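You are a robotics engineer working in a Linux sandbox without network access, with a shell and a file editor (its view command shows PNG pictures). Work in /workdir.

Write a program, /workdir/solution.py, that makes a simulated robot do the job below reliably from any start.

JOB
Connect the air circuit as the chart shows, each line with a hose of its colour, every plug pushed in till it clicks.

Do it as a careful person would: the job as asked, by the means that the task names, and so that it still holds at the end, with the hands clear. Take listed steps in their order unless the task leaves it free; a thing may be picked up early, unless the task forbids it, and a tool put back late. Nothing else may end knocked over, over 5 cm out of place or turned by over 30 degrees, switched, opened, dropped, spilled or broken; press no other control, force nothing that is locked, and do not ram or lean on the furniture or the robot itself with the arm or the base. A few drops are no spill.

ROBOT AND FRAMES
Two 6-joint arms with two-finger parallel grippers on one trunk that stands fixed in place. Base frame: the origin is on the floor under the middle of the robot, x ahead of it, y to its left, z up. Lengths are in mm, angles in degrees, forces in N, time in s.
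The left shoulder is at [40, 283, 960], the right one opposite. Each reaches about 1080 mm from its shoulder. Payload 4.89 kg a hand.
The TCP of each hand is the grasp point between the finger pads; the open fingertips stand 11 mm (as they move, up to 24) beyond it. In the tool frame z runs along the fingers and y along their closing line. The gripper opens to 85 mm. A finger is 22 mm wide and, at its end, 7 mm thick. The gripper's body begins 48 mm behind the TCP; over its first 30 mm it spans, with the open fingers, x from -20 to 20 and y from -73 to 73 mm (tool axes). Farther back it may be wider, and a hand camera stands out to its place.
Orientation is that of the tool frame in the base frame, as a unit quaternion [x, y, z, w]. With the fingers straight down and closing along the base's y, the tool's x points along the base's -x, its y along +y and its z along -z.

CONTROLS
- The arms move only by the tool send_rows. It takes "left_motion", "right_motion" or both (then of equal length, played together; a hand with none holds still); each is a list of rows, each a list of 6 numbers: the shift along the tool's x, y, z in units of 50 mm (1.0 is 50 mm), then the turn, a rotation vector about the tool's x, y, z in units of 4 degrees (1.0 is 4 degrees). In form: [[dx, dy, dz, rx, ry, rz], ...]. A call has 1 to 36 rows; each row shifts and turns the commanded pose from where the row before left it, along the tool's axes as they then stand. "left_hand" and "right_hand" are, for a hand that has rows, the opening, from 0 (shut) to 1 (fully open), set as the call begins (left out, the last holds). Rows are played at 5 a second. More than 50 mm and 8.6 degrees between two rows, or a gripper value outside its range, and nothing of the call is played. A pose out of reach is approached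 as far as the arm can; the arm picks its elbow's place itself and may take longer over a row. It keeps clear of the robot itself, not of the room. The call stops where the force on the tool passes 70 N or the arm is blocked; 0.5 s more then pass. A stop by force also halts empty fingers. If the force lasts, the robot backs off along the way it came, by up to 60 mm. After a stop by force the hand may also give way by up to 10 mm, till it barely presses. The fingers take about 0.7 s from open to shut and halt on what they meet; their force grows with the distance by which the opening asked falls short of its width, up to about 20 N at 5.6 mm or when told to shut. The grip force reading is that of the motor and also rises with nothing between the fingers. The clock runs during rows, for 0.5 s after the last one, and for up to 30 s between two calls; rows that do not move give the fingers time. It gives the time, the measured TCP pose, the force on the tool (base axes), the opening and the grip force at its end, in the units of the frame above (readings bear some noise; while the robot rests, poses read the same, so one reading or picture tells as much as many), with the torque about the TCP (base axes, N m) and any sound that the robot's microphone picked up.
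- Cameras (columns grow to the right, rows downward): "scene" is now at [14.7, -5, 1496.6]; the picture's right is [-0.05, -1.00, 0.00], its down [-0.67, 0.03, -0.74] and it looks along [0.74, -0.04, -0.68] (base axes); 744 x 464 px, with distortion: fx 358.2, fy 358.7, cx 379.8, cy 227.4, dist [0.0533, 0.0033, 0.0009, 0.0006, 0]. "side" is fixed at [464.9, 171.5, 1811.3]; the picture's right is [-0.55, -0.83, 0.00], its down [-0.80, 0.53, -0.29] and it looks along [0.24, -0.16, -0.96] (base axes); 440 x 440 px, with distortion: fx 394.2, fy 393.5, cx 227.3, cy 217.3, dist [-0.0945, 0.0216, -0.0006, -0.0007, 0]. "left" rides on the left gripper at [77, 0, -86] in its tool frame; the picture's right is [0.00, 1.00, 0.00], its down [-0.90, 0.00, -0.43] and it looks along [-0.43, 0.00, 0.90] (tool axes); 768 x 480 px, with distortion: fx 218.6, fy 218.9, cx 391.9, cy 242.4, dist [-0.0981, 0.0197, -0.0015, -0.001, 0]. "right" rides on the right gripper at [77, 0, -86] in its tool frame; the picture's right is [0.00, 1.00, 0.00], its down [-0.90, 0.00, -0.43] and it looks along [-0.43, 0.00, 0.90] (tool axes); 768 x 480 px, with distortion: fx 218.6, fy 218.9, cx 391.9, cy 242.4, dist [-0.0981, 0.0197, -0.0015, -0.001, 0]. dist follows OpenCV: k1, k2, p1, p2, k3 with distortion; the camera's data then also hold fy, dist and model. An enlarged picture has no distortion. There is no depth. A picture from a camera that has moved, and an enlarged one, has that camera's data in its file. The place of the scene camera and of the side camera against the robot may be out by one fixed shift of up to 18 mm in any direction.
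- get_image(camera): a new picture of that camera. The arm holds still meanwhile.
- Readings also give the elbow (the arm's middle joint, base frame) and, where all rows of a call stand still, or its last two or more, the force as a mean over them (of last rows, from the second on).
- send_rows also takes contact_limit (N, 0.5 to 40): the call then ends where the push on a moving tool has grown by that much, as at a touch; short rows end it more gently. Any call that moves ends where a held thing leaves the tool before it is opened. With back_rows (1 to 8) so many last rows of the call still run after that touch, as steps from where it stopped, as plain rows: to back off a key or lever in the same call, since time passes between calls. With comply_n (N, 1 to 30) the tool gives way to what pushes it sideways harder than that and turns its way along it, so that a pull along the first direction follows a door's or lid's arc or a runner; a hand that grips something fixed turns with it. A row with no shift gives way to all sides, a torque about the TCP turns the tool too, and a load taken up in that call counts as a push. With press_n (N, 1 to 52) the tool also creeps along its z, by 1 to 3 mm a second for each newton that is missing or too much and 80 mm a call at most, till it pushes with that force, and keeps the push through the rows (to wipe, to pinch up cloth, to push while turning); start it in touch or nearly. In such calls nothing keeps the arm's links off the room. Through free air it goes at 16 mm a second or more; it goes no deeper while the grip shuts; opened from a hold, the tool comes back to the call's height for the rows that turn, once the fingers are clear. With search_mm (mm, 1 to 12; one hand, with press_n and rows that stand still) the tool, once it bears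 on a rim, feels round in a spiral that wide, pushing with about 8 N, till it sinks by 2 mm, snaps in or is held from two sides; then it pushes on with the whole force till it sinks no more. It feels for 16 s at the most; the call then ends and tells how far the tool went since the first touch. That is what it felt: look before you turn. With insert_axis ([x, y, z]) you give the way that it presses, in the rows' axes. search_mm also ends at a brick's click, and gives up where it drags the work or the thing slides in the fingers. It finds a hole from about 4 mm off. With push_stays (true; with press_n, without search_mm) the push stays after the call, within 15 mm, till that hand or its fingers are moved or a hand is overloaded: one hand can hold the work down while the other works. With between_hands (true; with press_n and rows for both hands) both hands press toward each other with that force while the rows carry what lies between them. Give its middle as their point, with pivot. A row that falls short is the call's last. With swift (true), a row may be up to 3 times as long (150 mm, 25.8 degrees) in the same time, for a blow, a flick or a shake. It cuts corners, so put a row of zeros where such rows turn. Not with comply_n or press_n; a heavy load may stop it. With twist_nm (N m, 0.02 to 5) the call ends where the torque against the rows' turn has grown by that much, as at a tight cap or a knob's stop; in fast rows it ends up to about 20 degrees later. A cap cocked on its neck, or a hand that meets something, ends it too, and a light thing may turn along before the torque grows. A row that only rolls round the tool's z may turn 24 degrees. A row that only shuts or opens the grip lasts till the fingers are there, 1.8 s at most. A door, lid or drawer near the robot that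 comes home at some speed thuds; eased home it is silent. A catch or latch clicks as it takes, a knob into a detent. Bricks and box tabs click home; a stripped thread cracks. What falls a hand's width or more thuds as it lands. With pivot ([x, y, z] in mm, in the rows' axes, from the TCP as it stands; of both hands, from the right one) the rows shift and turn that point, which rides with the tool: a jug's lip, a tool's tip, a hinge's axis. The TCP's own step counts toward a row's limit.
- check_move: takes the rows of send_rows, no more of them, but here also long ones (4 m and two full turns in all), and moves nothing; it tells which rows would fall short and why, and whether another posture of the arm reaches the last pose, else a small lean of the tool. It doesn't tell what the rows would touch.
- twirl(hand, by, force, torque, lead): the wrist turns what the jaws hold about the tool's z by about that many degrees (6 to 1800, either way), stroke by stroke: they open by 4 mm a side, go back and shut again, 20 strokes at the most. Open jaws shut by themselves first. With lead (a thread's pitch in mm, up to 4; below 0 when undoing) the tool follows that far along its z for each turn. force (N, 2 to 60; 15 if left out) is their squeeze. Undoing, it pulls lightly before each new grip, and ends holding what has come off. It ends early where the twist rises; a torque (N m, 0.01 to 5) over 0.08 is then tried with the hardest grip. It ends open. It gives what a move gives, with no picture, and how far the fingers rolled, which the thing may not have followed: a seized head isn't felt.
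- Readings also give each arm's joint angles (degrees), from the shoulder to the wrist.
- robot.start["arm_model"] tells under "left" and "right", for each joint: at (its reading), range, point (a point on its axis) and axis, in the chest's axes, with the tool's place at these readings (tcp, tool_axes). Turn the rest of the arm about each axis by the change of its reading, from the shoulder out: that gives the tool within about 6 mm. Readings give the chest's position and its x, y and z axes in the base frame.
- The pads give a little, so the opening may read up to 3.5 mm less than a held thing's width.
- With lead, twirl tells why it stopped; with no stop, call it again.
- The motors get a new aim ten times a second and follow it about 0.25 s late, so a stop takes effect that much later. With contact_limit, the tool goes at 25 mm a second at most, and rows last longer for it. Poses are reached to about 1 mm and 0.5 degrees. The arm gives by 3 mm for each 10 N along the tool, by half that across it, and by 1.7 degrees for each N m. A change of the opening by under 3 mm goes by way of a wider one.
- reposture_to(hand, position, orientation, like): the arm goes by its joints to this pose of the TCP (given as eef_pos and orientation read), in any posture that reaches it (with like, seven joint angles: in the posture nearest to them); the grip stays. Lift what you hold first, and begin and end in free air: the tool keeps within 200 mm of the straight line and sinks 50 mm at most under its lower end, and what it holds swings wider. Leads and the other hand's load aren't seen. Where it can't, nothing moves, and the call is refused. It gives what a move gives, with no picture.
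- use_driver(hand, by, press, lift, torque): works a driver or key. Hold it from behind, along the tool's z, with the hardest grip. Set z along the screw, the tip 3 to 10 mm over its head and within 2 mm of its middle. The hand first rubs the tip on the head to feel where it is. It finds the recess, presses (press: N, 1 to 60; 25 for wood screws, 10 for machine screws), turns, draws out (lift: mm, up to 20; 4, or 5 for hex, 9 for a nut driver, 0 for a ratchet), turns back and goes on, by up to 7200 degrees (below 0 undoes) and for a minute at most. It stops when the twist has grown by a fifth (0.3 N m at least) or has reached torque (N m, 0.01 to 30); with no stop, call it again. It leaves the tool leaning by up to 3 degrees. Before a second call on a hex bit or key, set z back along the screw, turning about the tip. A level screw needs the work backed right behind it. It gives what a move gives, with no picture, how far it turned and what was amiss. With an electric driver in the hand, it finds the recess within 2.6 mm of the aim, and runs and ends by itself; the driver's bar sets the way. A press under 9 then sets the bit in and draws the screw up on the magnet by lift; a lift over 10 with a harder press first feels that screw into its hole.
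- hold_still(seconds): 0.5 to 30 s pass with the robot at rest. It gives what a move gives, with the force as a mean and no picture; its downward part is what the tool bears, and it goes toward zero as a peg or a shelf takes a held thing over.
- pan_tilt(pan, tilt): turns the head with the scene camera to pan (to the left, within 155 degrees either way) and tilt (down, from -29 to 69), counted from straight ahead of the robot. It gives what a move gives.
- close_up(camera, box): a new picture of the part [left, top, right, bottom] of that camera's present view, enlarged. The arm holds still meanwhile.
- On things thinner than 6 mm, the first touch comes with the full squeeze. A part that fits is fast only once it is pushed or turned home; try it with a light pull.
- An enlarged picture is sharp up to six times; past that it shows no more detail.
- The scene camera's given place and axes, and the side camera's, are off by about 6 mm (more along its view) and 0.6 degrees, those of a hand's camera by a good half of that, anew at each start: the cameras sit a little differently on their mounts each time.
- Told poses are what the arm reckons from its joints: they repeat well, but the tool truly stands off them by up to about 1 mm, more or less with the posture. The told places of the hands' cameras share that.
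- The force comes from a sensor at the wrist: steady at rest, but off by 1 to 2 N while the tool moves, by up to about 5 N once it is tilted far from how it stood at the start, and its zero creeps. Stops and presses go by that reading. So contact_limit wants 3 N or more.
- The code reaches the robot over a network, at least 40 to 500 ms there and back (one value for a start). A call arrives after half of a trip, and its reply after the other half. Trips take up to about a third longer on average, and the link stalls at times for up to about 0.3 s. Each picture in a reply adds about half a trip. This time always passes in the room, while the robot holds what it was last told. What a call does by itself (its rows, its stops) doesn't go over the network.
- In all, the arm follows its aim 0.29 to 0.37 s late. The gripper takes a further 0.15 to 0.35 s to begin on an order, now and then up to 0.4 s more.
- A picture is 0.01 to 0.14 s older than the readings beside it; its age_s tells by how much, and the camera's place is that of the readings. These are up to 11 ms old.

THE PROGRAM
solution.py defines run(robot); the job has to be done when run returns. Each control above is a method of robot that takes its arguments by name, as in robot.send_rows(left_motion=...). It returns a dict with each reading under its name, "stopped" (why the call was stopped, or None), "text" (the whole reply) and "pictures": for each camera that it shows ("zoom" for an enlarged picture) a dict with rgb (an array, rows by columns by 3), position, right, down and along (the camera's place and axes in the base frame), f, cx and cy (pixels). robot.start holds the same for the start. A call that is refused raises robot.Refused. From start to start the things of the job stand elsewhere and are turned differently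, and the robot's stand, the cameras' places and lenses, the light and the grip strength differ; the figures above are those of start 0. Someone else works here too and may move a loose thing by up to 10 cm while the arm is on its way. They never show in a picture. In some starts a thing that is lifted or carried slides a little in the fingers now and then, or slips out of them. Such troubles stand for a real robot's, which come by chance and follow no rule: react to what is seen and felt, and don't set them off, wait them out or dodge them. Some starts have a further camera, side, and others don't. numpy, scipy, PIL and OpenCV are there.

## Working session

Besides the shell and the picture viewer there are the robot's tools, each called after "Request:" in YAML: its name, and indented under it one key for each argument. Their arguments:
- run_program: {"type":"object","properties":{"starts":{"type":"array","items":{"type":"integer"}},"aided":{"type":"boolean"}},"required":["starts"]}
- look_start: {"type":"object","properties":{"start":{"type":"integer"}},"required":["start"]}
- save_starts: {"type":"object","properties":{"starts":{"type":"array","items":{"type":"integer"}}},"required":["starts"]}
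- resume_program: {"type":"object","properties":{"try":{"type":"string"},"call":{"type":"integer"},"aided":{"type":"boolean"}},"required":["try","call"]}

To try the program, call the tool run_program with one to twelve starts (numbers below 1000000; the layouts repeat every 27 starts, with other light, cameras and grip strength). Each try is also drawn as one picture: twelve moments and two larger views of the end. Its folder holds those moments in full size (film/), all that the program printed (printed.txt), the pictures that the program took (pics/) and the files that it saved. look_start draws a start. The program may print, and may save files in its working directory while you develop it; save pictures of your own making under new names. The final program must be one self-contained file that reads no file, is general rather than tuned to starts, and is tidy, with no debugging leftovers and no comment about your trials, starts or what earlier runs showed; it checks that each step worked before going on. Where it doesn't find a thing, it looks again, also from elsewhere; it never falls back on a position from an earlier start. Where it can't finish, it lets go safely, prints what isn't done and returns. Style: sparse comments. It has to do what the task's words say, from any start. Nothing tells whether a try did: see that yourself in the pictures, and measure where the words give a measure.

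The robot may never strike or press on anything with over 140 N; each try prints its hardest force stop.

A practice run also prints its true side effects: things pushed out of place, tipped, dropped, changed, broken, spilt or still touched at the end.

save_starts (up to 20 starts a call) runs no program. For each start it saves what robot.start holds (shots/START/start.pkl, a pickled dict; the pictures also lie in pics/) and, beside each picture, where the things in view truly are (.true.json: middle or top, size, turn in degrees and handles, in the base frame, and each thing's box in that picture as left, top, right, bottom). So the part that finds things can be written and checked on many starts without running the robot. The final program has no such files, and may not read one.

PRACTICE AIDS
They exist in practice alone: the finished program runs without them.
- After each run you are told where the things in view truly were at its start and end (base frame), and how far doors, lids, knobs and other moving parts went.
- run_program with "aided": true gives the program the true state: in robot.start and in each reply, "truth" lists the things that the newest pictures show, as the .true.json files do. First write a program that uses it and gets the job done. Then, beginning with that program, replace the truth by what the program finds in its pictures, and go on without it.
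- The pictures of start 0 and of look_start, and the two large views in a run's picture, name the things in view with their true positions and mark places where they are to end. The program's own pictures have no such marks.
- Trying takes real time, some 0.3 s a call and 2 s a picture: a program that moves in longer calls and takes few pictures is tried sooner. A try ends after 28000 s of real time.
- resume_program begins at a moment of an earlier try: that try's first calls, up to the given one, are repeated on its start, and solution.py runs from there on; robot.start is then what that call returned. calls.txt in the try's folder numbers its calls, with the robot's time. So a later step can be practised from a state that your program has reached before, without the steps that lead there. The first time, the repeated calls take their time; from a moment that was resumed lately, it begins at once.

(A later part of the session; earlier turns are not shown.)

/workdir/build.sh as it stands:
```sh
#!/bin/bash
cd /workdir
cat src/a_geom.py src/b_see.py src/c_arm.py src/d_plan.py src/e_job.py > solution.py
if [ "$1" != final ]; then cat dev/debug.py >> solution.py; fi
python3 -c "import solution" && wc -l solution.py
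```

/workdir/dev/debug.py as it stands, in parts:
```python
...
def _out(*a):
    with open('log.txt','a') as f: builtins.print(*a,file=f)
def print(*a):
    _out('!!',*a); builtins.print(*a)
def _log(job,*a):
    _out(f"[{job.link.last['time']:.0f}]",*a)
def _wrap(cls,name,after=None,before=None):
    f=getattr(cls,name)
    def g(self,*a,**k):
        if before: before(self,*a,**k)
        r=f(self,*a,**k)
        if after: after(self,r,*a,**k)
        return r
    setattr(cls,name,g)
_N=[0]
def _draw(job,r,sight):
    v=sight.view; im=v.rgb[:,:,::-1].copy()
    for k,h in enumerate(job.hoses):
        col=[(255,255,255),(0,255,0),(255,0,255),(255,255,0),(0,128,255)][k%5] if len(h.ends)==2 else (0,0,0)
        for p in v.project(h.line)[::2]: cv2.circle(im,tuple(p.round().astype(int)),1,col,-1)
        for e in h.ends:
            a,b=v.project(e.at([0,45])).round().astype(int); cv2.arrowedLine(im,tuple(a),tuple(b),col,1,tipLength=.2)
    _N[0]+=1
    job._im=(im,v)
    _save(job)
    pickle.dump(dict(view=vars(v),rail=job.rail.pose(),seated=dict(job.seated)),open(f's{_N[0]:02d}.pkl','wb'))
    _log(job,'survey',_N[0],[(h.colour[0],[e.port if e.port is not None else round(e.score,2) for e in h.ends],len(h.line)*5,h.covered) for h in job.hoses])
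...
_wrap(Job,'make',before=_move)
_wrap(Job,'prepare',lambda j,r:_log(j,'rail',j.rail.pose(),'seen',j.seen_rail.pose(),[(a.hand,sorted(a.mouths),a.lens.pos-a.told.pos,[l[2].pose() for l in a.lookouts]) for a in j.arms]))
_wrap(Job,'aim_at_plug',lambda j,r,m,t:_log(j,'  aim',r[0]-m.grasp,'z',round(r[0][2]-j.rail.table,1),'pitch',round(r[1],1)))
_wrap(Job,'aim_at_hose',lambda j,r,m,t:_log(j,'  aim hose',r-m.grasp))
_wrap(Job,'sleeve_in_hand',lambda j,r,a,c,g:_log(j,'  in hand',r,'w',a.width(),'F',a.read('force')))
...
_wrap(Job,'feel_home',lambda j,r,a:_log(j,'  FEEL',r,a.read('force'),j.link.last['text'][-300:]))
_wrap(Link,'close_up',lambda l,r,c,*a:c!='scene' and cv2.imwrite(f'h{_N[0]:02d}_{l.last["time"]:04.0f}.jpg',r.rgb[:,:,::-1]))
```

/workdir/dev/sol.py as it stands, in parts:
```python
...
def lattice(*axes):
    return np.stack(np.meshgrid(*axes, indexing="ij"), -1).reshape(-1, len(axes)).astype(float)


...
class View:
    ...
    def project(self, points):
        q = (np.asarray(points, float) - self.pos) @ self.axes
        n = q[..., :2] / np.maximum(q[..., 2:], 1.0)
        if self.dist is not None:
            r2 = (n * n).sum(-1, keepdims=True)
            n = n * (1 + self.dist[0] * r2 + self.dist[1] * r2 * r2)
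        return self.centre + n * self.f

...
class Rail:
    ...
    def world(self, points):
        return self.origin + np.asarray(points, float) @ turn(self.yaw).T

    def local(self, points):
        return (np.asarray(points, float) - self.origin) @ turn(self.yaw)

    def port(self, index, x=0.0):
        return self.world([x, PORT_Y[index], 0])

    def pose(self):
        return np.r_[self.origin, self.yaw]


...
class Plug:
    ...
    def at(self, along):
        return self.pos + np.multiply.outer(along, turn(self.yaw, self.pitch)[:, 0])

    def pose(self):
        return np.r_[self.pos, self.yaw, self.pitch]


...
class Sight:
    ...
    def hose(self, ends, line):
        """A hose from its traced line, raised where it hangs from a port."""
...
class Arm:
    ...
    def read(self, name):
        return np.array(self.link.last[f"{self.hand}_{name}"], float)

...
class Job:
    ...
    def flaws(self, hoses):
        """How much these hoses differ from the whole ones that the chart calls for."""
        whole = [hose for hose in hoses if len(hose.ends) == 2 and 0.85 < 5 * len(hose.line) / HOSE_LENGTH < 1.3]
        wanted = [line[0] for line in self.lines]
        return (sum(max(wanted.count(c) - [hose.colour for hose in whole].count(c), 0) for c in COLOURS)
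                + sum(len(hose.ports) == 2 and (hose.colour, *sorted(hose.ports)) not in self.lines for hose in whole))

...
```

```bash
cd /workdir; python3 - <<'EOF'
p='/workdir/dev/debug.py'; s=open(p).read()
i=s.index('def _draw'); j=s.index("_wrap(Job,'prepare'")
s=s[:i]+'''def _draw(job,hoses,sight):
    v=sight.view; im=v.rgb[:,:,::-1].copy()
    for k,h in enumerate(hoses):
        col=[(255,255,255),(0,255,0),(255,0,255),(255,255,0),(0,128,255)][k%5] if len(h.ends)==2 else (0,0,0)
        for p in v.project(h.line)[::2]: cv2.circle(im,tuple(p.round().astype(int)),1,col,-1)
        for e in h.ends:
            a,b=v.project(e.at([0,45])).round().astype(int); cv2.arrowedLine(im,tuple(a),tuple(b),col,1,tipLength=.2)
    _N[0]+=1
    job._im=(im,v)
    _save(job)
    pickle.dump(dict(view=vars(v),rail=job.rail.pose(),seated=dict(job.seated),setbacks=job.setbacks,idle=job.idle),open(f's{_N[0]:02d}.pkl','wb'))
    _log(job,'survey',_N[0],'FLAWS' if job.flaws(hoses) else '',[(h.colour[0],[e.port if e.port is not None else round(e.score,2) for e in h.ends],len(h.line)*5,h.covered) for h in hoses])
def _save(job):
    im,v=job._im
    g=lattice(np.arange(50,-300,-1.),np.arange(680,-640,-1.),[-33]); u=v.project(job.rail.world(g)).reshape(350,-1,2).astype(np.float32)
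    cv2.imwrite(f's{_N[0]:02d}.png',cv2.remap(im,u[...,0],u[...,1],cv2.INTER_LINEAR))
def _move(job,m,planner):
    _log(job,'MOVE',m.kind,m.arm.hand,m.hose.colour,'plug' if m.plug else 'hose',m.hose.ports,job.rail.local(m.grasp[:3])[:2].round(),m.grasp[3].round(),'->',m.port if m.goal is None else (job.rail.local(m.goal[:3])[:2].round(),m.goal[3].round().item()),'cost',round(float(m.cost)))
    im,v=job._im
    a,b=v.project([m.grasp[:3],job.rail.port(m.port) if m.goal is None else m.goal[:3]]).astype(int)
    cv2.circle(im,tuple(a),14,(0,255,255),1); cv2.line(im,tuple(a),tuple(b),(0,255,255),1); _save(job)
    job._seq=getattr(job,'_seq','')+dict(connect='C' if m.cost<400 else 'X',shift=('s' if m.plug else 'h') if not m.hose.ports else ('f' if m.plug else 'g'),rake='r',nudge='n',unplug='u')[m.kind]
    _J[:]=[job]
_J=[]
_wrap(Job,'trace',_draw)
_wrap(Job,'make',before=_move)
_wrap(Job,'withdraw',lambda j,r:_log(j,'SEQ',getattr(j,'_seq','')))
'''+s[j:]
s=s.replace("    _out('!!',*a); builtins.print(*a)","    _out('!!',*a)\n    if _J: _J[0]._seq+='!'\n    if not a[0].startswith('Trying'): builtins.print(*a)")
s=s.replace("lambda j,r,m,t:_log(j,'  aim hose',r-m.grasp))","lambda j,r,c,g,*a:_log(j,'  aim hose',r-g))")
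s=s.replace("c!='scene' and cv2","c!='scene' and r.pos[2]<1150 and cv2")
open(p,'w').write(s)
EOF
cat > dev/sum.sh <<'EOF'
#!/bin/bash
# summary of a run
for d in /workdir/runs/$1_*; do echo "${d##*start}: $(grep SEQ $d/log.txt) flaws $(grep -c FLAWS $d/log.txt) feel $(grep -c FEEL $d/log.txt) $(grep '^!!' $d/log.txt | sed 's/!! Trying anew, since //' | sort | uniq -c | tr -s ' ' | tr '\n' ';') $(grep -o "heard: [a-z]*" $d/log.txt | grep -v snap | sort | uniq -c | tr -s ' '| tr '\n' ';')"; done
EOF
chmod +x dev/sum.sh; ./build.sh; time SLIP=0.15 python3 dev/toy.py "range(27,67)"
```

```text
1779 solution.py
27 ok 17 hshCCsCC~CsCCCCsCC x-235 11s
28 ok 13 shCCCC~CCCCCCC x-235 6s
29 ok 15 hCCssCCsCCsCCCC x-242 8s
30 ok 17 sCCsCCC~C~CCCChC~sCC x-241 5s
31 ok 19 hhCCssCChsCCCCsCC~gC x-235 13s
32 ok 15 CCsC~CCCCC~CCsC~CC x-238 3s
33 ok 14 hCCCC~CsCCsCCCC x-239 4s
34 ok 16 sCCssCCCCsC~CC~CCC x-235 7s
35 ok 20 ssCCCCCC~gC~gCCC~gggCCC x-235 8s
36 ok 13 CCsCChhCCCCCC x-237 5s
37 ok 16 C~CChsCCCC~gCCCsCC x-235 4s
38 ok 14 ssCCCCssCCCCCC x-235 7s
39 ok 14 CCsssC~CCCCCCCC x-235 6s
40 ok 16 sssCCsCCCCCCCC~gC x-257 8s
41 ok 16 hhCCC~CChssCCCCCC x-235 7s
42 ok 19 hssCCCCCChCCC~sCC~C~gC x-235 7s
43 ok 18 shsCCsCC~CCChCCsCC~C x-235 9s
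44 ok 18 hCC~CsC~CC~CsCCC~CChCC x-231 6s
45 ok 13 sCCsCCsCCCCCC x-235 5s
46 ok 19 ssssCCCC~CC~CCsCCC~sCC x-235 9s
47 ok 15 CCCChsCC~CC~CCsCC x-235 3s
48 ok 19 sC~CC~ssgC~CCC~gCCCCCCC x-235 10s
49 ok 16 shCCshsCCCCsCCCC x-235 11s
50 ok 15 CC~CsC~sCCCCsCCCC x-236 4s
51 ok 16 sCC~CsCC~CsCC~CCCCC x-235 5s
52 ok 18 CC~C~sgCsCCCCsCCC~CC~C x-235 6s
53 ok 18 hhCChCCssCCCCsC~CC~C x-243 5s
54 ok 14 sCCsCCshCCCCCC x-235 5s
55 ok 16 sCCC~hCCCCCCsC~C~CC x-238 6s
56 ok 16 ssCCsCChCCsCCsCC x-235 8s
57 ok 22 ssC~CC~ChCC~gggCCC~CsCCCC~C x-235 12s
58 ok 14 sCChCCCCsCChCC x-240 6s
59 ok 14 ssCCCCCCCC~gCCC x-235 5s
60 ok 16 sCCsCCshCCsCCsCC x-235 7s
61 ok 15 ssCCCCCC~CssCCCC x-238 5s
62 ok 14 hCC~CC~CCCCsCCCC x-212 4s
63 ok 11 CCCChCCCCCC x-238 1s
64 ok 14 CCsC~CChCCC~CCCC x-243 4s
65 ok 17 sCCssCCC~sCCsCCsCC x-237 9s
66 ok 17 CCCC~CssC~CCC~CCCC~gC x-239 3s
real	2m11.783s
user	4m16.802s
sys	0m0.478s
```

Request:
run_program:
  starts: [0,6,20,4,16,25,12,15]

```text
start 0: the program ran to its end; ended at 1323 s after 496 calls; force stops 0; side effects: none; picture: runs/014_start0/film.png
truly, at the start (base frame, mm): air hose middle [772.0, -179.0, 744.0]; hose plug middle [825.0, -13.0, 747.0], turned -19.0 degrees; hose plug middle [719.0, -344.0, 747.0], turned 163.0 degrees; air hose middle [768.0, 283.0, 745.0]; hose plug middle [778.0, 455.0, 747.0], turned 1.0 degrees; hose plug middle [728.0, 115.0, 748.0], turned 158.0 degrees; air hose middle [794.0, 195.0, 745.0]; hose plug middle [872.0, 350.0, 747.0], turned -21.0 degrees; hose plug middle [694.0, 55.0, 747.0], turned 138.0 degrees; air hose middle [763.0, 43.0, 744.0]; hose plug middle [728.0, 213.0, 747.0], turned 10.0 degrees; hose plug middle [817.0, -121.0, 747.0], turned -157.0 degrees; air hose middle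 [730.0, -259.0, 744.0]; hose plug middle [713.0, -86.0, 747.0], turned 5.0 degrees; hose plug middle [745.0, -432.0, 747.0], turned -175.0 degrees
truly, at the end (base frame, mm): air hose middle [751.0, 15.0, 769.0]; hose plug middle [843.0, 80.0, 778.0], turned -91.0 degrees; hose plug middle [842.0, -50.0, 778.0], turned -90.0 degrees; air hose middle [752.0, 185.0, 768.0]; hose plug middle [842.0, 250.0, 778.0], turned -76.0 degrees; hose plug middle [843.0, 120.0, 778.0], turned -89.0 degrees; air hose middle [767.0, 99.0, 773.0]; hose plug middle [842.0, -10.0, 778.0], turned -90.0 degrees; hose plug middle [843.0, 210.0, 778.0], turned -90.0 degrees; air hose middle [761.0, -224.0, 772.0]; hose plug middle [842.0, -130.0, 778.0], turned -90.0 degrees; hose plug middle [842.0, -320.0, 778.0], turned -90.0 degrees; air hose middle [752.0, -155.0, 767.0]; hose plug middle [842.0, -90.0, 778.0], turned -90.0 degrees; hose plug middle [842.0, -220.0, 778.0], turned -90.0 degrees

start 6: the program ran to its end; ended at 1032 s after 377 calls; force stops 0; side effects: none; picture: runs/014_start6/film.png
truly, at the start (base frame, mm): air hose middle [856.0, -403.0, 744.0]; hose plug middle [853.0, -229.0, 747.0], turned 0.0 degrees; hose plug middle [855.0, -576.0, 747.0], turned -179.0 degrees; air hose middle [692.0, 110.0, 744.0]; hose plug middle [716.0, 282.0, 747.0], turned -7.0 degrees; hose plug middle [672.0, -62.0, 747.0], turned 173.0 degrees; air hose middle [869.0, 122.0, 744.0]; hose plug middle [850.0, 295.0, 747.0], turned 7.0 degrees; hose plug middle [885.0, -50.0, 747.0], turned -174.0 degrees; air hose middle [865.0, 22.0, 744.0]; hose plug middle [846.0, 194.0, 747.0], turned 9.0 degrees; hose plug middle [882.0, -151.0, 747.0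], turned -175.0 degrees; air hose middle [838.0, -250.0, 744.0]; hose plug middle [829.0, -77.0, 747.0], turned 3.0 degrees; hose plug middle [845.0, -424.0, 747.0], turned -178.0 degrees
truly, at the end (base frame, mm): air hose middle [802.0, -37.0, 767.0]; hose plug middle [892.0, 30.0, 778.0], turned -90.0 degrees; hose plug middle [892.0, -100.0, 778.0], turned -90.0 degrees; air hose middle [802.0, 134.0, 769.0]; hose plug middle [892.0, 200.0, 778.0], turned -90.0 degrees; hose plug middle [893.0, 70.0, 778.0], turned -90.0 degrees; air hose middle [819.0, 49.0, 768.0]; hose plug middle [892.0, 159.0, 778.0], turned -89.0 degrees; hose plug middle [892.0, -60.0, 778.0], turned -90.0 degrees; air hose middle [800.0, -206.0, 772.0]; hose plug middle [891.0, -140.0, 779.0], turned 84.0 degrees; hose plug middle [892.0, -270.0, 778.0], turned 89.0 degrees; air hose middle [810.0, -275.0, 769.0]; hose plug middle [892.0, -180.0, 778.0], turned -90.0 degrees; hose plug middle [892.0, -370.0, 778.0], turned -90.0 degrees

start 20: the program ran to its end; ended at 859 s after 362 calls; force stops 0; side effects: none; picture: runs/014_start20/film.png
truly, at the start (base frame, mm): air hose middle [828.0, -173.0, 744.0]; hose plug middle [830.0, 1.0, 747.0], turned -1.0 degrees; hose plug middle [823.0, -346.0, 747.0], turned 179.0 degrees; air hose middle [627.0, 225.0, 744.0]; hose plug middle [639.0, 398.0, 747.0], turned -4.0 degrees; hose plug middle [617.0, 52.0, 747.0], turned 176.0 degrees; air hose middle [851.0, 370.0, 744.0]; hose plug middle [872.0, 543.0, 747.0], turned -8.0 degrees; hose plug middle [827.0, 199.0, 747.0], turned 172.0 degrees; air hose middle [686.0, 338.0, 744.0]; hose plug middle [681.0, 512.0, 747.0], turned 2.0 degrees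; hose plug middle [695.0, 165.0, 747.0], turned -178.0 degrees; air hose middle [774.0, -149.0, 744.0]; hose plug middle [794.0, 23.0, 747.0], turned -7.0 degrees; hose plug middle [750.0, -321.0, 747.0], turned 173.0 degrees
truly, at the end (base frame, mm): air hose middle [752.0, 165.0, 769.0]; hose plug middle [842.0, 230.0, 778.0], turned -92.0 degrees; hose plug middle [842.0, 100.0, 778.0], turned -89.0 degrees; air hose middle [751.0, 334.0, 768.0]; hose plug middle [842.0, 400.0, 778.0], turned -90.0 degrees; hose plug middle [842.0, 270.0, 778.0], turned -91.0 degrees; air hose middle [769.0, 250.0, 770.0]; hose plug middle [842.0, 360.0, 778.0], turned -90.0 degrees; hose plug middle [842.0, 140.0, 778.0], turned -91.0 degrees; air hose middle [752.0, -5.0, 770.0]; hose plug middle [842.0, 60.0, 779.0], turned -90.0 degrees; hose plug middle [842.0, -70.0, 778.0], turned -90.0 degrees; air hose middle [761.0, -75.0, 767.0]; hose plug middle [842.0, 20.0, 778.0], turned -90.0 degrees; hose plug middle [842.0, -170.0, 778.0], turned -90.0 degrees

start 4: the program ran to its end; ended at 727 s after 288 calls; force stops 0; side effects: none; picture: runs/014_start4/film.png
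truly, at the start (base frame, mm): air hose middle [754.0, -242.0, 744.0]; hose plug middle [747.0, -68.0, 747.0], turned 2.0 degrees; hose plug middle [757.0, -415.0, 747.0], turned -178.0 degrees; air hose middle [685.0, 81.0, 744.0]; hose plug middle [703.0, 254.0, 747.0], turned -5.0 degrees; hose plug middle [670.0, -92.0, 747.0], turned 175.0 degrees; air hose middle [853.0, 235.0, 744.0]; hose plug middle [827.0, 406.0, 747.0], turned 8.0 degrees; hose plug middle [877.0, 63.0, 747.0], turned -172.0 degrees; air hose middle [802.0, 126.0, 744.0]; hose plug middle [765.0, 296.0, 747.0], turned 13.0 degrees; hose plug middle [841.0, -42.0, 747.0], turned -167.0 degrees; air hose middle [790.0, -211.0, 744.0]; hose plug middle [785.0, -37.0, 747.0], turned 1.0 degrees; hose plug middle [793.0, -384.0, 747.0], turned -179.0 degrees
truly, at the end (base frame, mm): air hose middle [802.0, 14.0, 770.0]; hose plug middle [892.0, 80.0, 778.0], turned -90.0 degrees; hose plug middle [892.0, -50.0, 778.0], turned -90.0 degrees; air hose middle [802.0, 184.0, 767.0]; hose plug middle [892.0, 250.0, 778.0], turned -90.0 degrees; hose plug middle [892.0, 120.0, 778.0], turned -90.0 degrees; air hose middle [819.0, 99.0, 769.0]; hose plug middle [893.0, 209.0, 778.0], turned -90.0 degrees; hose plug middle [892.0, -10.0, 778.0], turned -91.0 degrees; air hose middle [801.0, -155.0, 770.0]; hose plug middle [892.0, -90.0, 778.0], turned -90.0 degrees; hose plug middle [892.0, -220.0, 778.0], turned -91.0 degrees; air hose middle [810.0, -224.0, 769.0]; hose plug middle [892.0, -130.0, 778.0], turned -90.0 degrees; hose plug middle [892.0, -320.0, 778.0], turned -91.0 degrees

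start 16: the program ran to its end; ended at 914 s after 353 calls; force stops 0; side effects: none; picture: runs/014_start16/film.png
truly, at the start (base frame, mm): air hose middle [801.0, -281.0, 744.0]; hose plug middle [787.0, -108.0, 747.0], turned 4.0 degrees; hose plug middle [811.0, -454.0, 747.0], turned -176.0 degrees; air hose middle [645.0, 214.0, 744.0]; hose plug middle [653.0, 387.0, 747.0], turned -2.0 degrees; hose plug middle [640.0, 40.0, 747.0], turned 178.0 degrees; air hose middle [825.0, 168.0, 744.0]; hose plug middle [815.0, 341.0, 747.0], turned 3.0 degrees; hose plug middle [832.0, -6.0, 747.0], turned -177.0 degrees; air hose middle [667.0, 47.0, 744.0]; hose plug middle [711.0, 215.0, 747.0], turned -14.0 degrees; hose plug middle [625.0, -122.0, 747.0], turned 166.0 degrees; air hose middle [679.0, -238.0, 744.0]; hose plug middle [712.0, -67.0, 747.0], turned -11.0 degrees; hose plug middle [644.0, -408.0, 747.0], turned 169.0 degrees
truly, at the end (base frame, mm): air hose middle [753.0, 13.0, 764.0]; hose plug middle [842.0, 80.0, 778.0], turned -90.0 degrees; hose plug middle [842.0, -50.0, 778.0], turned -90.0 degrees; air hose middle [751.0, 183.0, 769.0]; hose plug middle [842.0, 250.0, 778.0], turned -90.0 degrees; hose plug middle [842.0, 120.0, 778.0], turned -90.0 degrees; air hose middle [769.0, 99.0, 770.0]; hose plug middle [843.0, 210.0, 778.0], turned -90.0 degrees; hose plug middle [842.0, -10.0, 778.0], turned -90.0 degrees; air hose middle [760.0, -226.0, 769.0]; hose plug middle [842.0, -130.0, 778.0], turned -90.0 degrees; hose plug middle [842.0, -320.0, 778.0], turned -90.0 degrees; air hose middle [752.0, -155.0, 770.0]; hose plug middle [842.0, -90.0, 778.0], turned -90.0 degrees; hose plug middle [842.0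, -220.0, 778.0], turned -90.0 degrees

start 25: the program ran to its end; ended at 886 s after 366 calls; force stops 0; side effects: none; picture: runs/014_start25/film.png
truly, at the start (base frame, mm): air hose middle [867.0, -252.0, 744.0]; hose plug middle [884.0, -80.0, 747.0], turned -6.0 degrees; hose plug middle [847.0, -425.0, 747.0], turned 174.0 degrees; air hose middle [721.0, 253.0, 746.0]; hose plug middle [778.0, 417.0, 747.0], turned -18.0 degrees; hose plug middle [663.0, 90.0, 748.0], turned 160.0 degrees; air hose middle [833.0, 233.0, 744.0]; hose plug middle [848.0, 405.0, 747.0], turned -5.0 degrees; hose plug middle [815.0, 60.0, 747.0], turned 175.0 degrees; air hose middle [713.0, 116.0, 744.0]; hose plug middle [667.0, 283.0, 747.0], turned 15.0 degrees; hose plug middle [763.0, -50.0, 747.0], turned -164.0 degrees; air hose middle [782.0, -301.0, 744.0]; hose plug middle [822.0, -132.0, 747.0], turned -14.0 degrees; hose plug middle [739.0, -469.0, 747.0], turned 166.0 degrees
truly, at the end (base frame, mm): air hose middle [805.0, 3.0, 782.0]; hose plug middle [892.0, 80.0, 778.0], turned 90.0 degrees; hose plug middle [892.0, -51.0, 778.0], turned 91.0 degrees; air hose middle [802.0, 183.0, 767.0]; hose plug middle [893.0, 250.0, 778.0], turned -90.0 degrees; hose plug middle [892.0, 120.0, 778.0], turned -90.0 degrees; air hose middle [819.0, 99.0, 768.0]; hose plug middle [893.0, 210.0, 778.0], turned -90.0 degrees; hose plug middle [892.0, -10.0, 778.0], turned -90.0 degrees; air hose middle [802.0, -155.0, 766.0]; hose plug middle [892.0, -90.0, 778.0], turned -90.0 degrees; hose plug middle [892.0, -220.0, 778.0], turned -90.0 degrees; air hose middle [810.0, -226.0, 771.0]; hose plug middle [892.0, -131.0, 778.0], turned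 -90.0 degrees; hose plug middle [892.0, -320.0, 778.0], turned -90.0 degrees

start 12: the program ran to its end; ended at 1413 s after 602 calls; force stops 0; side effects: none; picture: runs/014_start12/film.png
truly, at the start (base frame, mm): air hose middle [768.0, -275.0, 744.0]; hose plug middle [706.0, -113.0, 747.0], turned 18.0 degrees; hose plug middle [830.0, -437.0, 747.0], turned -160.0 degrees; air hose middle [616.0, 132.0, 744.0]; hose plug middle [629.0, 305.0, 747.0], turned -4.0 degrees; hose plug middle [606.0, -41.0, 747.0], turned 176.0 degrees; air hose middle [801.0, 108.0, 744.0]; hose plug middle [776.0, 280.0, 747.0], turned 8.0 degrees; hose plug middle [823.0, -64.0, 747.0], turned -172.0 degrees; air hose middle [731.0, 273.0, 744.0]; hose plug middle [690.0, 442.0, 747.0], turned 14.0 degrees; hose plug middle [776.0, 106.0, 747.0], turned -166.0 degrees; air hose middle [777.0, -286.0, 746.0]; hose plug middle [782.0, -113.0, 747.0], turned 3.0 degrees; hose plug middle [751.0, -457.0, 747.0], turned 167.0 degrees
truly, at the end (base frame, mm): air hose middle [757.0, 249.0, 778.0]; hose plug middle [843.0, 300.0, 778.0], turned -90.0 degrees; hose plug middle [843.0, 170.0, 778.0], turned -88.0 degrees; air hose middle [751.0, 64.0, 769.0]; hose plug middle [842.0, 130.0, 778.0], turned -90.0 degrees; hose plug middle [842.0, 0.0, 778.0], turned -90.0 degrees; air hose middle [769.0, 151.0, 769.0]; hose plug middle [843.0, 259.0, 778.0], turned -90.0 degrees; hose plug middle [842.0, 40.0, 778.0], turned -91.0 degrees; air hose middle [759.0, -175.0, 774.0]; hose plug middle [842.0, -80.0, 778.0], turned -90.0 degrees; hose plug middle [842.0, -270.0, 778.0], turned -90.0 degrees; air hose middle [752.0, -98.0, 773.0]; hose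 plug middle [842.0, -40.0, 778.0], turned 90.0 degrees; hose plug middle [842.0, -171.0, 778.0], turned 93.0 degrees

start 15: the program ran to its end; ended at 1063 s after 370 calls; force stops 0; side effects: none; picture: runs/014_start15/film.png
truly, at the start (base frame, mm): air hose middle [818.0, -241.0, 744.0]; hose plug middle [792.0, -69.0, 747.0], turned 8.0 degrees; hose plug middle [841.0, -413.0, 747.0], turned -172.0 degrees; air hose middle [693.0, 316.0, 744.0]; hose plug middle [737.0, 484.0, 747.0], turned -14.0 degrees; hose plug middle [653.0, 147.0, 747.0], turned 166.0 degrees; air hose middle [775.0, 199.0, 744.0]; hose plug middle [764.0, 372.0, 747.0], turned 3.0 degrees; hose plug middle [784.0, 25.0, 747.0], turned -177.0 degrees; air hose middle [809.0, 281.0, 744.0]; hose plug middle [827.0, 453.0, 747.0], turned -5.0 degrees; hose plug middle [795.0, 108.0, 747.0], turned 175.0 degrees; air hose middle [735.0, -217.0, 744.0]; hose plug middle [720.0, -44.0, 747.0], turned 4.0 degrees; hose plug middle [747.0, -390.0, 747.0], turned -176.0 degrees
truly, at the end (base frame, mm): air hose middle [752.0, 63.0, 766.0]; hose plug middle [842.0, 130.0, 778.0], turned -90.0 degrees; hose plug middle [842.0, 0.0, 778.0], turned -90.0 degrees; air hose middle [752.0, 228.0, 767.0]; hose plug middle [842.0, 299.0, 778.0], turned -88.0 degrees; hose plug middle [842.0, 170.0, 778.0], turned -90.0 degrees; air hose middle [768.0, 150.0, 772.0]; hose plug middle [843.0, 259.0, 778.0], turned -89.0 degrees; hose plug middle [842.0, 40.0, 778.0], turned -91.0 degrees; air hose middle [761.0, -183.0, 775.0]; hose plug middle [842.0, -80.0, 778.0], turned -44.0 degrees; hose plug middle [842.0, -270.0, 778.0], turned -93.0 degrees; air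 hose middle [752.0, -105.0, 768.0]; hose plug middle [842.0, -40.0, 778.0], turned -90.0 degrees; hose plug middle [842.0, -170.0, 778.0], turned -90.0 degrees
```

```bash
cd /workdir; dev/sum.sh 014; for s in 12 0; do echo == $s; grep -v "in hand\|entered\|push \|aim\|seat \|chest\|head pan\|^stopped\|^heard\|rail" runs/014_start$s/log.txt | grep -v "survey [0-9]*  " | sed 's/array//g; s/ \+/ /g' | cut -c1-150 ; done; grep -h seat runs/014_start6/log.txt | tr '\n' ' '
```

```text
0: [1323] SEQ ssCCCChhhsCCCsgCCC flaws 15 feel 1  
12: [1413] SEQ sCCCCssCsssssssssuCggggCsCCCC flaws 0 feel 2   1 heard: pop;
15: [1062] SEQ ssCCsCChCCCCshhCC flaws 0 feel 0  
16: [914] SEQ sCCCCCCCCCC flaws 3 feel 0  
20: [859] SEQ hshCCCCsshhCCCCCC flaws 0 feel 1  
25: [886] SEQ CCCCssCChCChCgC flaws 0 feel 0  
4: [727] SEQ hCCssCCCCCCCC flaws 0 feel 1  
6: [1032] SEQ ssCChhsCCCCCCsCC flaws 0 feel 0  
== 12
[43] MOVE shift left red plug [] [-76. 134.] 105.0 -> (([-195., 120.]), 84.0) cost -445
[87] MOVE connect left yellow plug [] [-76. 297.] 100.0 -> 1 cost 6
[133] MOVE connect left yellow plug [1] [-78. 27.] -58.0 -> 4 cost 7
 send_rows stopped in row 5 (left hand): the force on the tool changed by as much as was asked; the c [] [[0.9, 0.1, 2.1]]
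 send_rows stopped in row 5 (left hand): it sank and bears again, or is held from two sides; the comm ['heard: snap'] [[0.1, 0.4, 0.8]]
[164] FEEL True [0.1 0.4 0.8] the first touch: [7.1, -0.1, 1.3]
[171] MOVE connect left blue plug [] [-224. 322.] 87.0 -> 3 cost 39
[222] MOVE connect right blue plug [3] [-246. -56.] -111.0 -> 5 cost 24
[277] MOVE shift right blue plug [] [ -21. -409.] 109.0 -> (([-175., -330.]), 86.0) cost -561
[318] MOVE shift right blue plug [] [-146. -105.] 109.0 -> (([-175., 0.]), 89.0) cost -846
[356] MOVE connect right red plug [] [-140. -343.] -76.0 -> 9 cost 154
[403] MOVE shift right blue plug [] [-176. -8.] 98.0 -> (([-195., -30.]), 93.0) cost -307
[437] MOVE shift right blue plug [] [-193. -26.] 103.0 -> (([-195., 0.]), 93.0) cost -235
[470] MOVE shift right blue plug [] [-191. -0.] 107.0 -> (([-215., -30.]), 103.0) cost -351
[506] MOVE shift right blue plug [] [-155. -310.] 107.0 -> (([-135., -330.]), 104.0) cost -300
[544] MOVE shift right blue plug [] [-208. -37.] 120.0 -> (([-235., -30.]), 110.0) cost -314
[579] MOVE shift right blue plug [] [-113. -309.] 124.0 -> (([-135., -330.]), 108.0) cost -260
[615] MOVE shift right blue plug [] [-127. -326.] 112.0 -> (([-135., -300.]), 108.0) cost -244
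[649] MOVE shift right blue plug [] [-129. -307.] 104.0 -> (([-155., -330.]), 103.0) cost -402
[686] MOVE shift right blue plug [] [-148. -327.] 108.0 -> (([-135., -360.]), 105.0) cost -251
[721] MOVE unplug right red plug [9] [ -15. -250.] 0.0 -> (([-215., -240.]), 0.0) cost 420
 send_rows ['heard: pop'] [[-0.1, -0.2, -0.7]]
[780] MOVE connect right red plug [] [-129. -19.] 29.0 -> 6 cost 44
[830] MOVE shift right red hose [6] [-141. -111.] -119.0 -> (([-115., -120.]), -106.0) cost -736
[871] MOVE shift right red hose [6] [-150. -98.] -116.0 -> (([-115., -120.]), -106.0) cost -349
[910] MOVE shift right red hose [6] [-156. -120.] -108.0 -> (([ -95., -120.]), -95.0) cost -166
[948] MOVE shift right red hose [6] [-195. -157.] -107.0 -> (([-115., -210.]), -89.0) cost -210
[990] MOVE connect right red plug [6] [ -84. -282.] -60.0 -> 8 cost 275
 send_rows stopped in row 7 (right hand): the force on the tool changed by as much as was asked; the [] [[0.7, -0.9, 1.3]]
 send_rows stopped in row 5 (right hand): it sank and bears again, or is held from two sides; the com ['heard: snap'] [[-0.8, -0.9, -0.2]]
[1032] FEEL True [-0.8 -0.9 -0.2] the first touch: [7.0, -0.2, 1.2]
[1040] MOVE shift left blue plug [] [-184. -16.] 106.0 -> (([-235., 360.]), 94.0) cost -304
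[1093] MOVE connect left blue plug [] [-203. 47.] -50.0 -> 2 cost 48
[1142] MOVE connect left blue plug [2] [-238. 417.] 129.0 -> 0 cost 24
[1191] MOVE connect right red plug [] [-194. 121.] -94.0 -> 9 cost 57
[1256] MOVE connect right red plug [9] [-216. -14.] 110.0 -> 7 cost 21
[1413] SEQ sCCCCssCsssssssssuCggggCsCCCC
== 0
[50] MOVE shift left red plug [] [-124. 280.] 102.0 -> (([-235., 600.]), 107.0) cost -571
[110] MOVE shift left blue plug [] [-65. 85.] -103.0 -> (([-235., 30.]), -71.0) cost -745
[157] MOVE connect left blue plug [] [-233. 29.] 111.0 -> 3 cost 44
[215] MOVE connect right blue plug [3] [-186. -108.] -98.0 -> 5 cost 21
[271] MOVE connect right red plug [] [-140. -19.] 94.0 -> 6 cost 12
[324] MOVE connect right red plug [6] [-138. -280.] -81.0 -> 8 cost 18
[377] MOVE shift left red hose [] [-170. 352.] -67.0 -> (([-215., 240.]), -89.0) cost -585
[428] MOVE shift right red hose [] [-189. 216.] 176.0 -> (([-215., -120.]), 89.0) cost -711
[488] MOVE shift left yellow hose [] [-97. 239.] 66.0 -> (([-95., 360.]), 27.0) cost -576
[534] survey 10 FLAWS [('b', [3, 5], 325, 0), ('b', [1.23, 1.22], 305, 0), ('y', [1.08], 305, 0), ('r', [6, 8], 330, 0), ('r', [1.15, 1.25], 305, 0)]
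[548] survey 11 FLAWS [('b', [3, 5], 325, 0), ('b', [1.21, 1.1], 305, 0), ('y', [1.01], 305, 0), ('r', [6, 8], 325, 0), ('r', [1.17, 1.23], 305, 0)]
[555] survey 12 FLAWS [('b', [5, 3], 340, 0), ('b', [1.22, 1.25], 305, 0), ('y', [0.97], 305, 0), ('r', [8, 6], 345, 0), ('r', [1.25, 1.24], 305, 0)]
[555] MOVE shift left blue plug [] [-150. 208.] -92.0 -> (([-135., 540.]), -93.0) cost -467
[608] survey 13 FLAWS [('b', [3, 5], 325, 0), ('b', [1.08, 1.25], 305, 0), ('y', [1.14], 305, 1), ('r', [6, 8], 330, 0), ('r', [1.18, 1.25], 305, 0)]
[620] survey 14 FLAWS [('b', [3, 5], 325, 0), ('b', [1.12, 0.96], 305, 0), ('y', [1.0], 305, 2), ('r', [6, 8], 325, 0), ('r', [1.21, 1.21], 305, 0)]
[628] survey 15 FLAWS [('b', [5, 3], 340, 0), ('b', [1.25, 1.25], 305, 0), ('y', [0.91], 305, 2), ('r', [8, 6], 345, 0), ('r', [1.25, 1.24], 305, 0)]
[628] MOVE connect right red plug [] [-206. -157.] -74.0 -> 9 cost 27
[680] survey 16 FLAWS [('b', [3, 5], 325, 0), ('b', [1.25, 0.97], 305, 0), ('y', [1.04], 305, 2), ('r', [6, 8], 325, 0), ('r', [9, 1.22], 325, 0)]
[692] survey 17 FLAWS [('b', [5, 3], 325, 0), ('b', [1.02, 1.25], 305, 0), ('y', [1.05], 305, 2), ('r', [8, 6], 330, 0), ('r', [9, 1.24], 330, 0)]
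[699] survey 18 FLAWS [('b', [5, 3], 340, 0), ('b', [1.25, 1.25], 305, 0), ('y', [0.91], 305, 2), ('r', [8, 6], 345, 0), ('r', [9, 1.22], 335, 0)]
[699] MOVE connect right red plug [9] [-185. 10.] 111.0 -> 7 cost 18
[753] survey 19 FLAWS [('b', [5, 3], 325, 0), ('b', [1.23, 0.98], 305, 0), ('y', [1.0], 305, 2), ('r', [6, 8], 325, 0), ('r', [9, 7], 330, 0)]
[766] survey 20 FLAWS [('b', [5, 3], 325, 0), ('b', [1.25, 1.1], 300, 0), ('y', [1.03], 305, 1), ('r', [6, 8], 330, 0), ('r', [9, 7], 330, 0)]
[774] survey 21 FLAWS [('b', [3, 5], 340, 0), ('b', [1.25, 1.25], 305, 0), ('y', [0.91], 305, 2), ('r', [8, 6], 350, 0), ('r', [9, 7], 335, 0)]
[774] MOVE connect left blue plug [] [-149. 205.] -93.0 -> 2 cost 158
[827] survey 22 FLAWS [('b', [5, 3], 325, 0), ('b', [2, 1.25], 300, 0), ('y', [1.09], 305, 1), ('r', [6, 8], 330, 0), ('r', [9, 7], 330, 0)]
[840] survey 23 FLAWS [('b', [3, 5], 325, 0), ('b', [2, 1.23], 300, 0), ('y', [1.04], 305, 1), ('r', [8, 6], 325, 0), ('r', [7, 9], 330, 0)]
[848] survey 24 FLAWS [('b', [5, 3], 340, 0), ('b', [2, 1.25], 320, 0), ('y', [0.91], 305, 1), ('r', [8, 6], 350, 0), ('r', [7, 9], 335, 0)]
[848] MOVE shift left yellow plug [] [-180. 273.] 47.0 -> (([-235., 540.]), -11.0) cost -96
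[896] MOVE shift left blue hose [2] [-112. 400.] 90.0 -> (([-155., 360.]), 106.0) cost -674
[937] MOVE connect left blue plug [2] [-169. 430.] 87.0 -> 0 cost 19
 send_rows stopped in row 7 (left hand): the force on the tool changed by as much as was asked; the c [] [[-0.3, 1.7, 0.5]]
 send_rows stopped in row 5 (left hand): it sank and bears again, or is held from two sides; the comm ['heard: snap'] [[-1.7, 1.2, 1.4]]
[985] FEEL True [-1.7 1.2 1.4] rst touch: [6.7, -0.2, 1.0]
[994] MOVE connect left yellow plug [] [ 64. 467.] 16.0 -> 4 cost 134
[1056] MOVE connect left yellow plug [4] [-209. 294.] 109.0 -> 1 cost 19
[1323] SEQ ssCCCChhhsCCCsgCCC
[934]   seat 0 -15.5 [934]   seat 1 -16.0 [934]   seat 2 -17.0 [957]   seat 3 -16.5 [982]   seat 2 -16.5 [1005]   seat 3 -16.25 [1007]   seat 2 -16.25 [1011]   seat 4 -16.25 [1023]   seat 8 -15.5 [1023]   seat 9 -16.0 [1027]   seat 5 -16.25 [1027]   seat 6 -16.0 [1027]   seat 7 -16.0 
```

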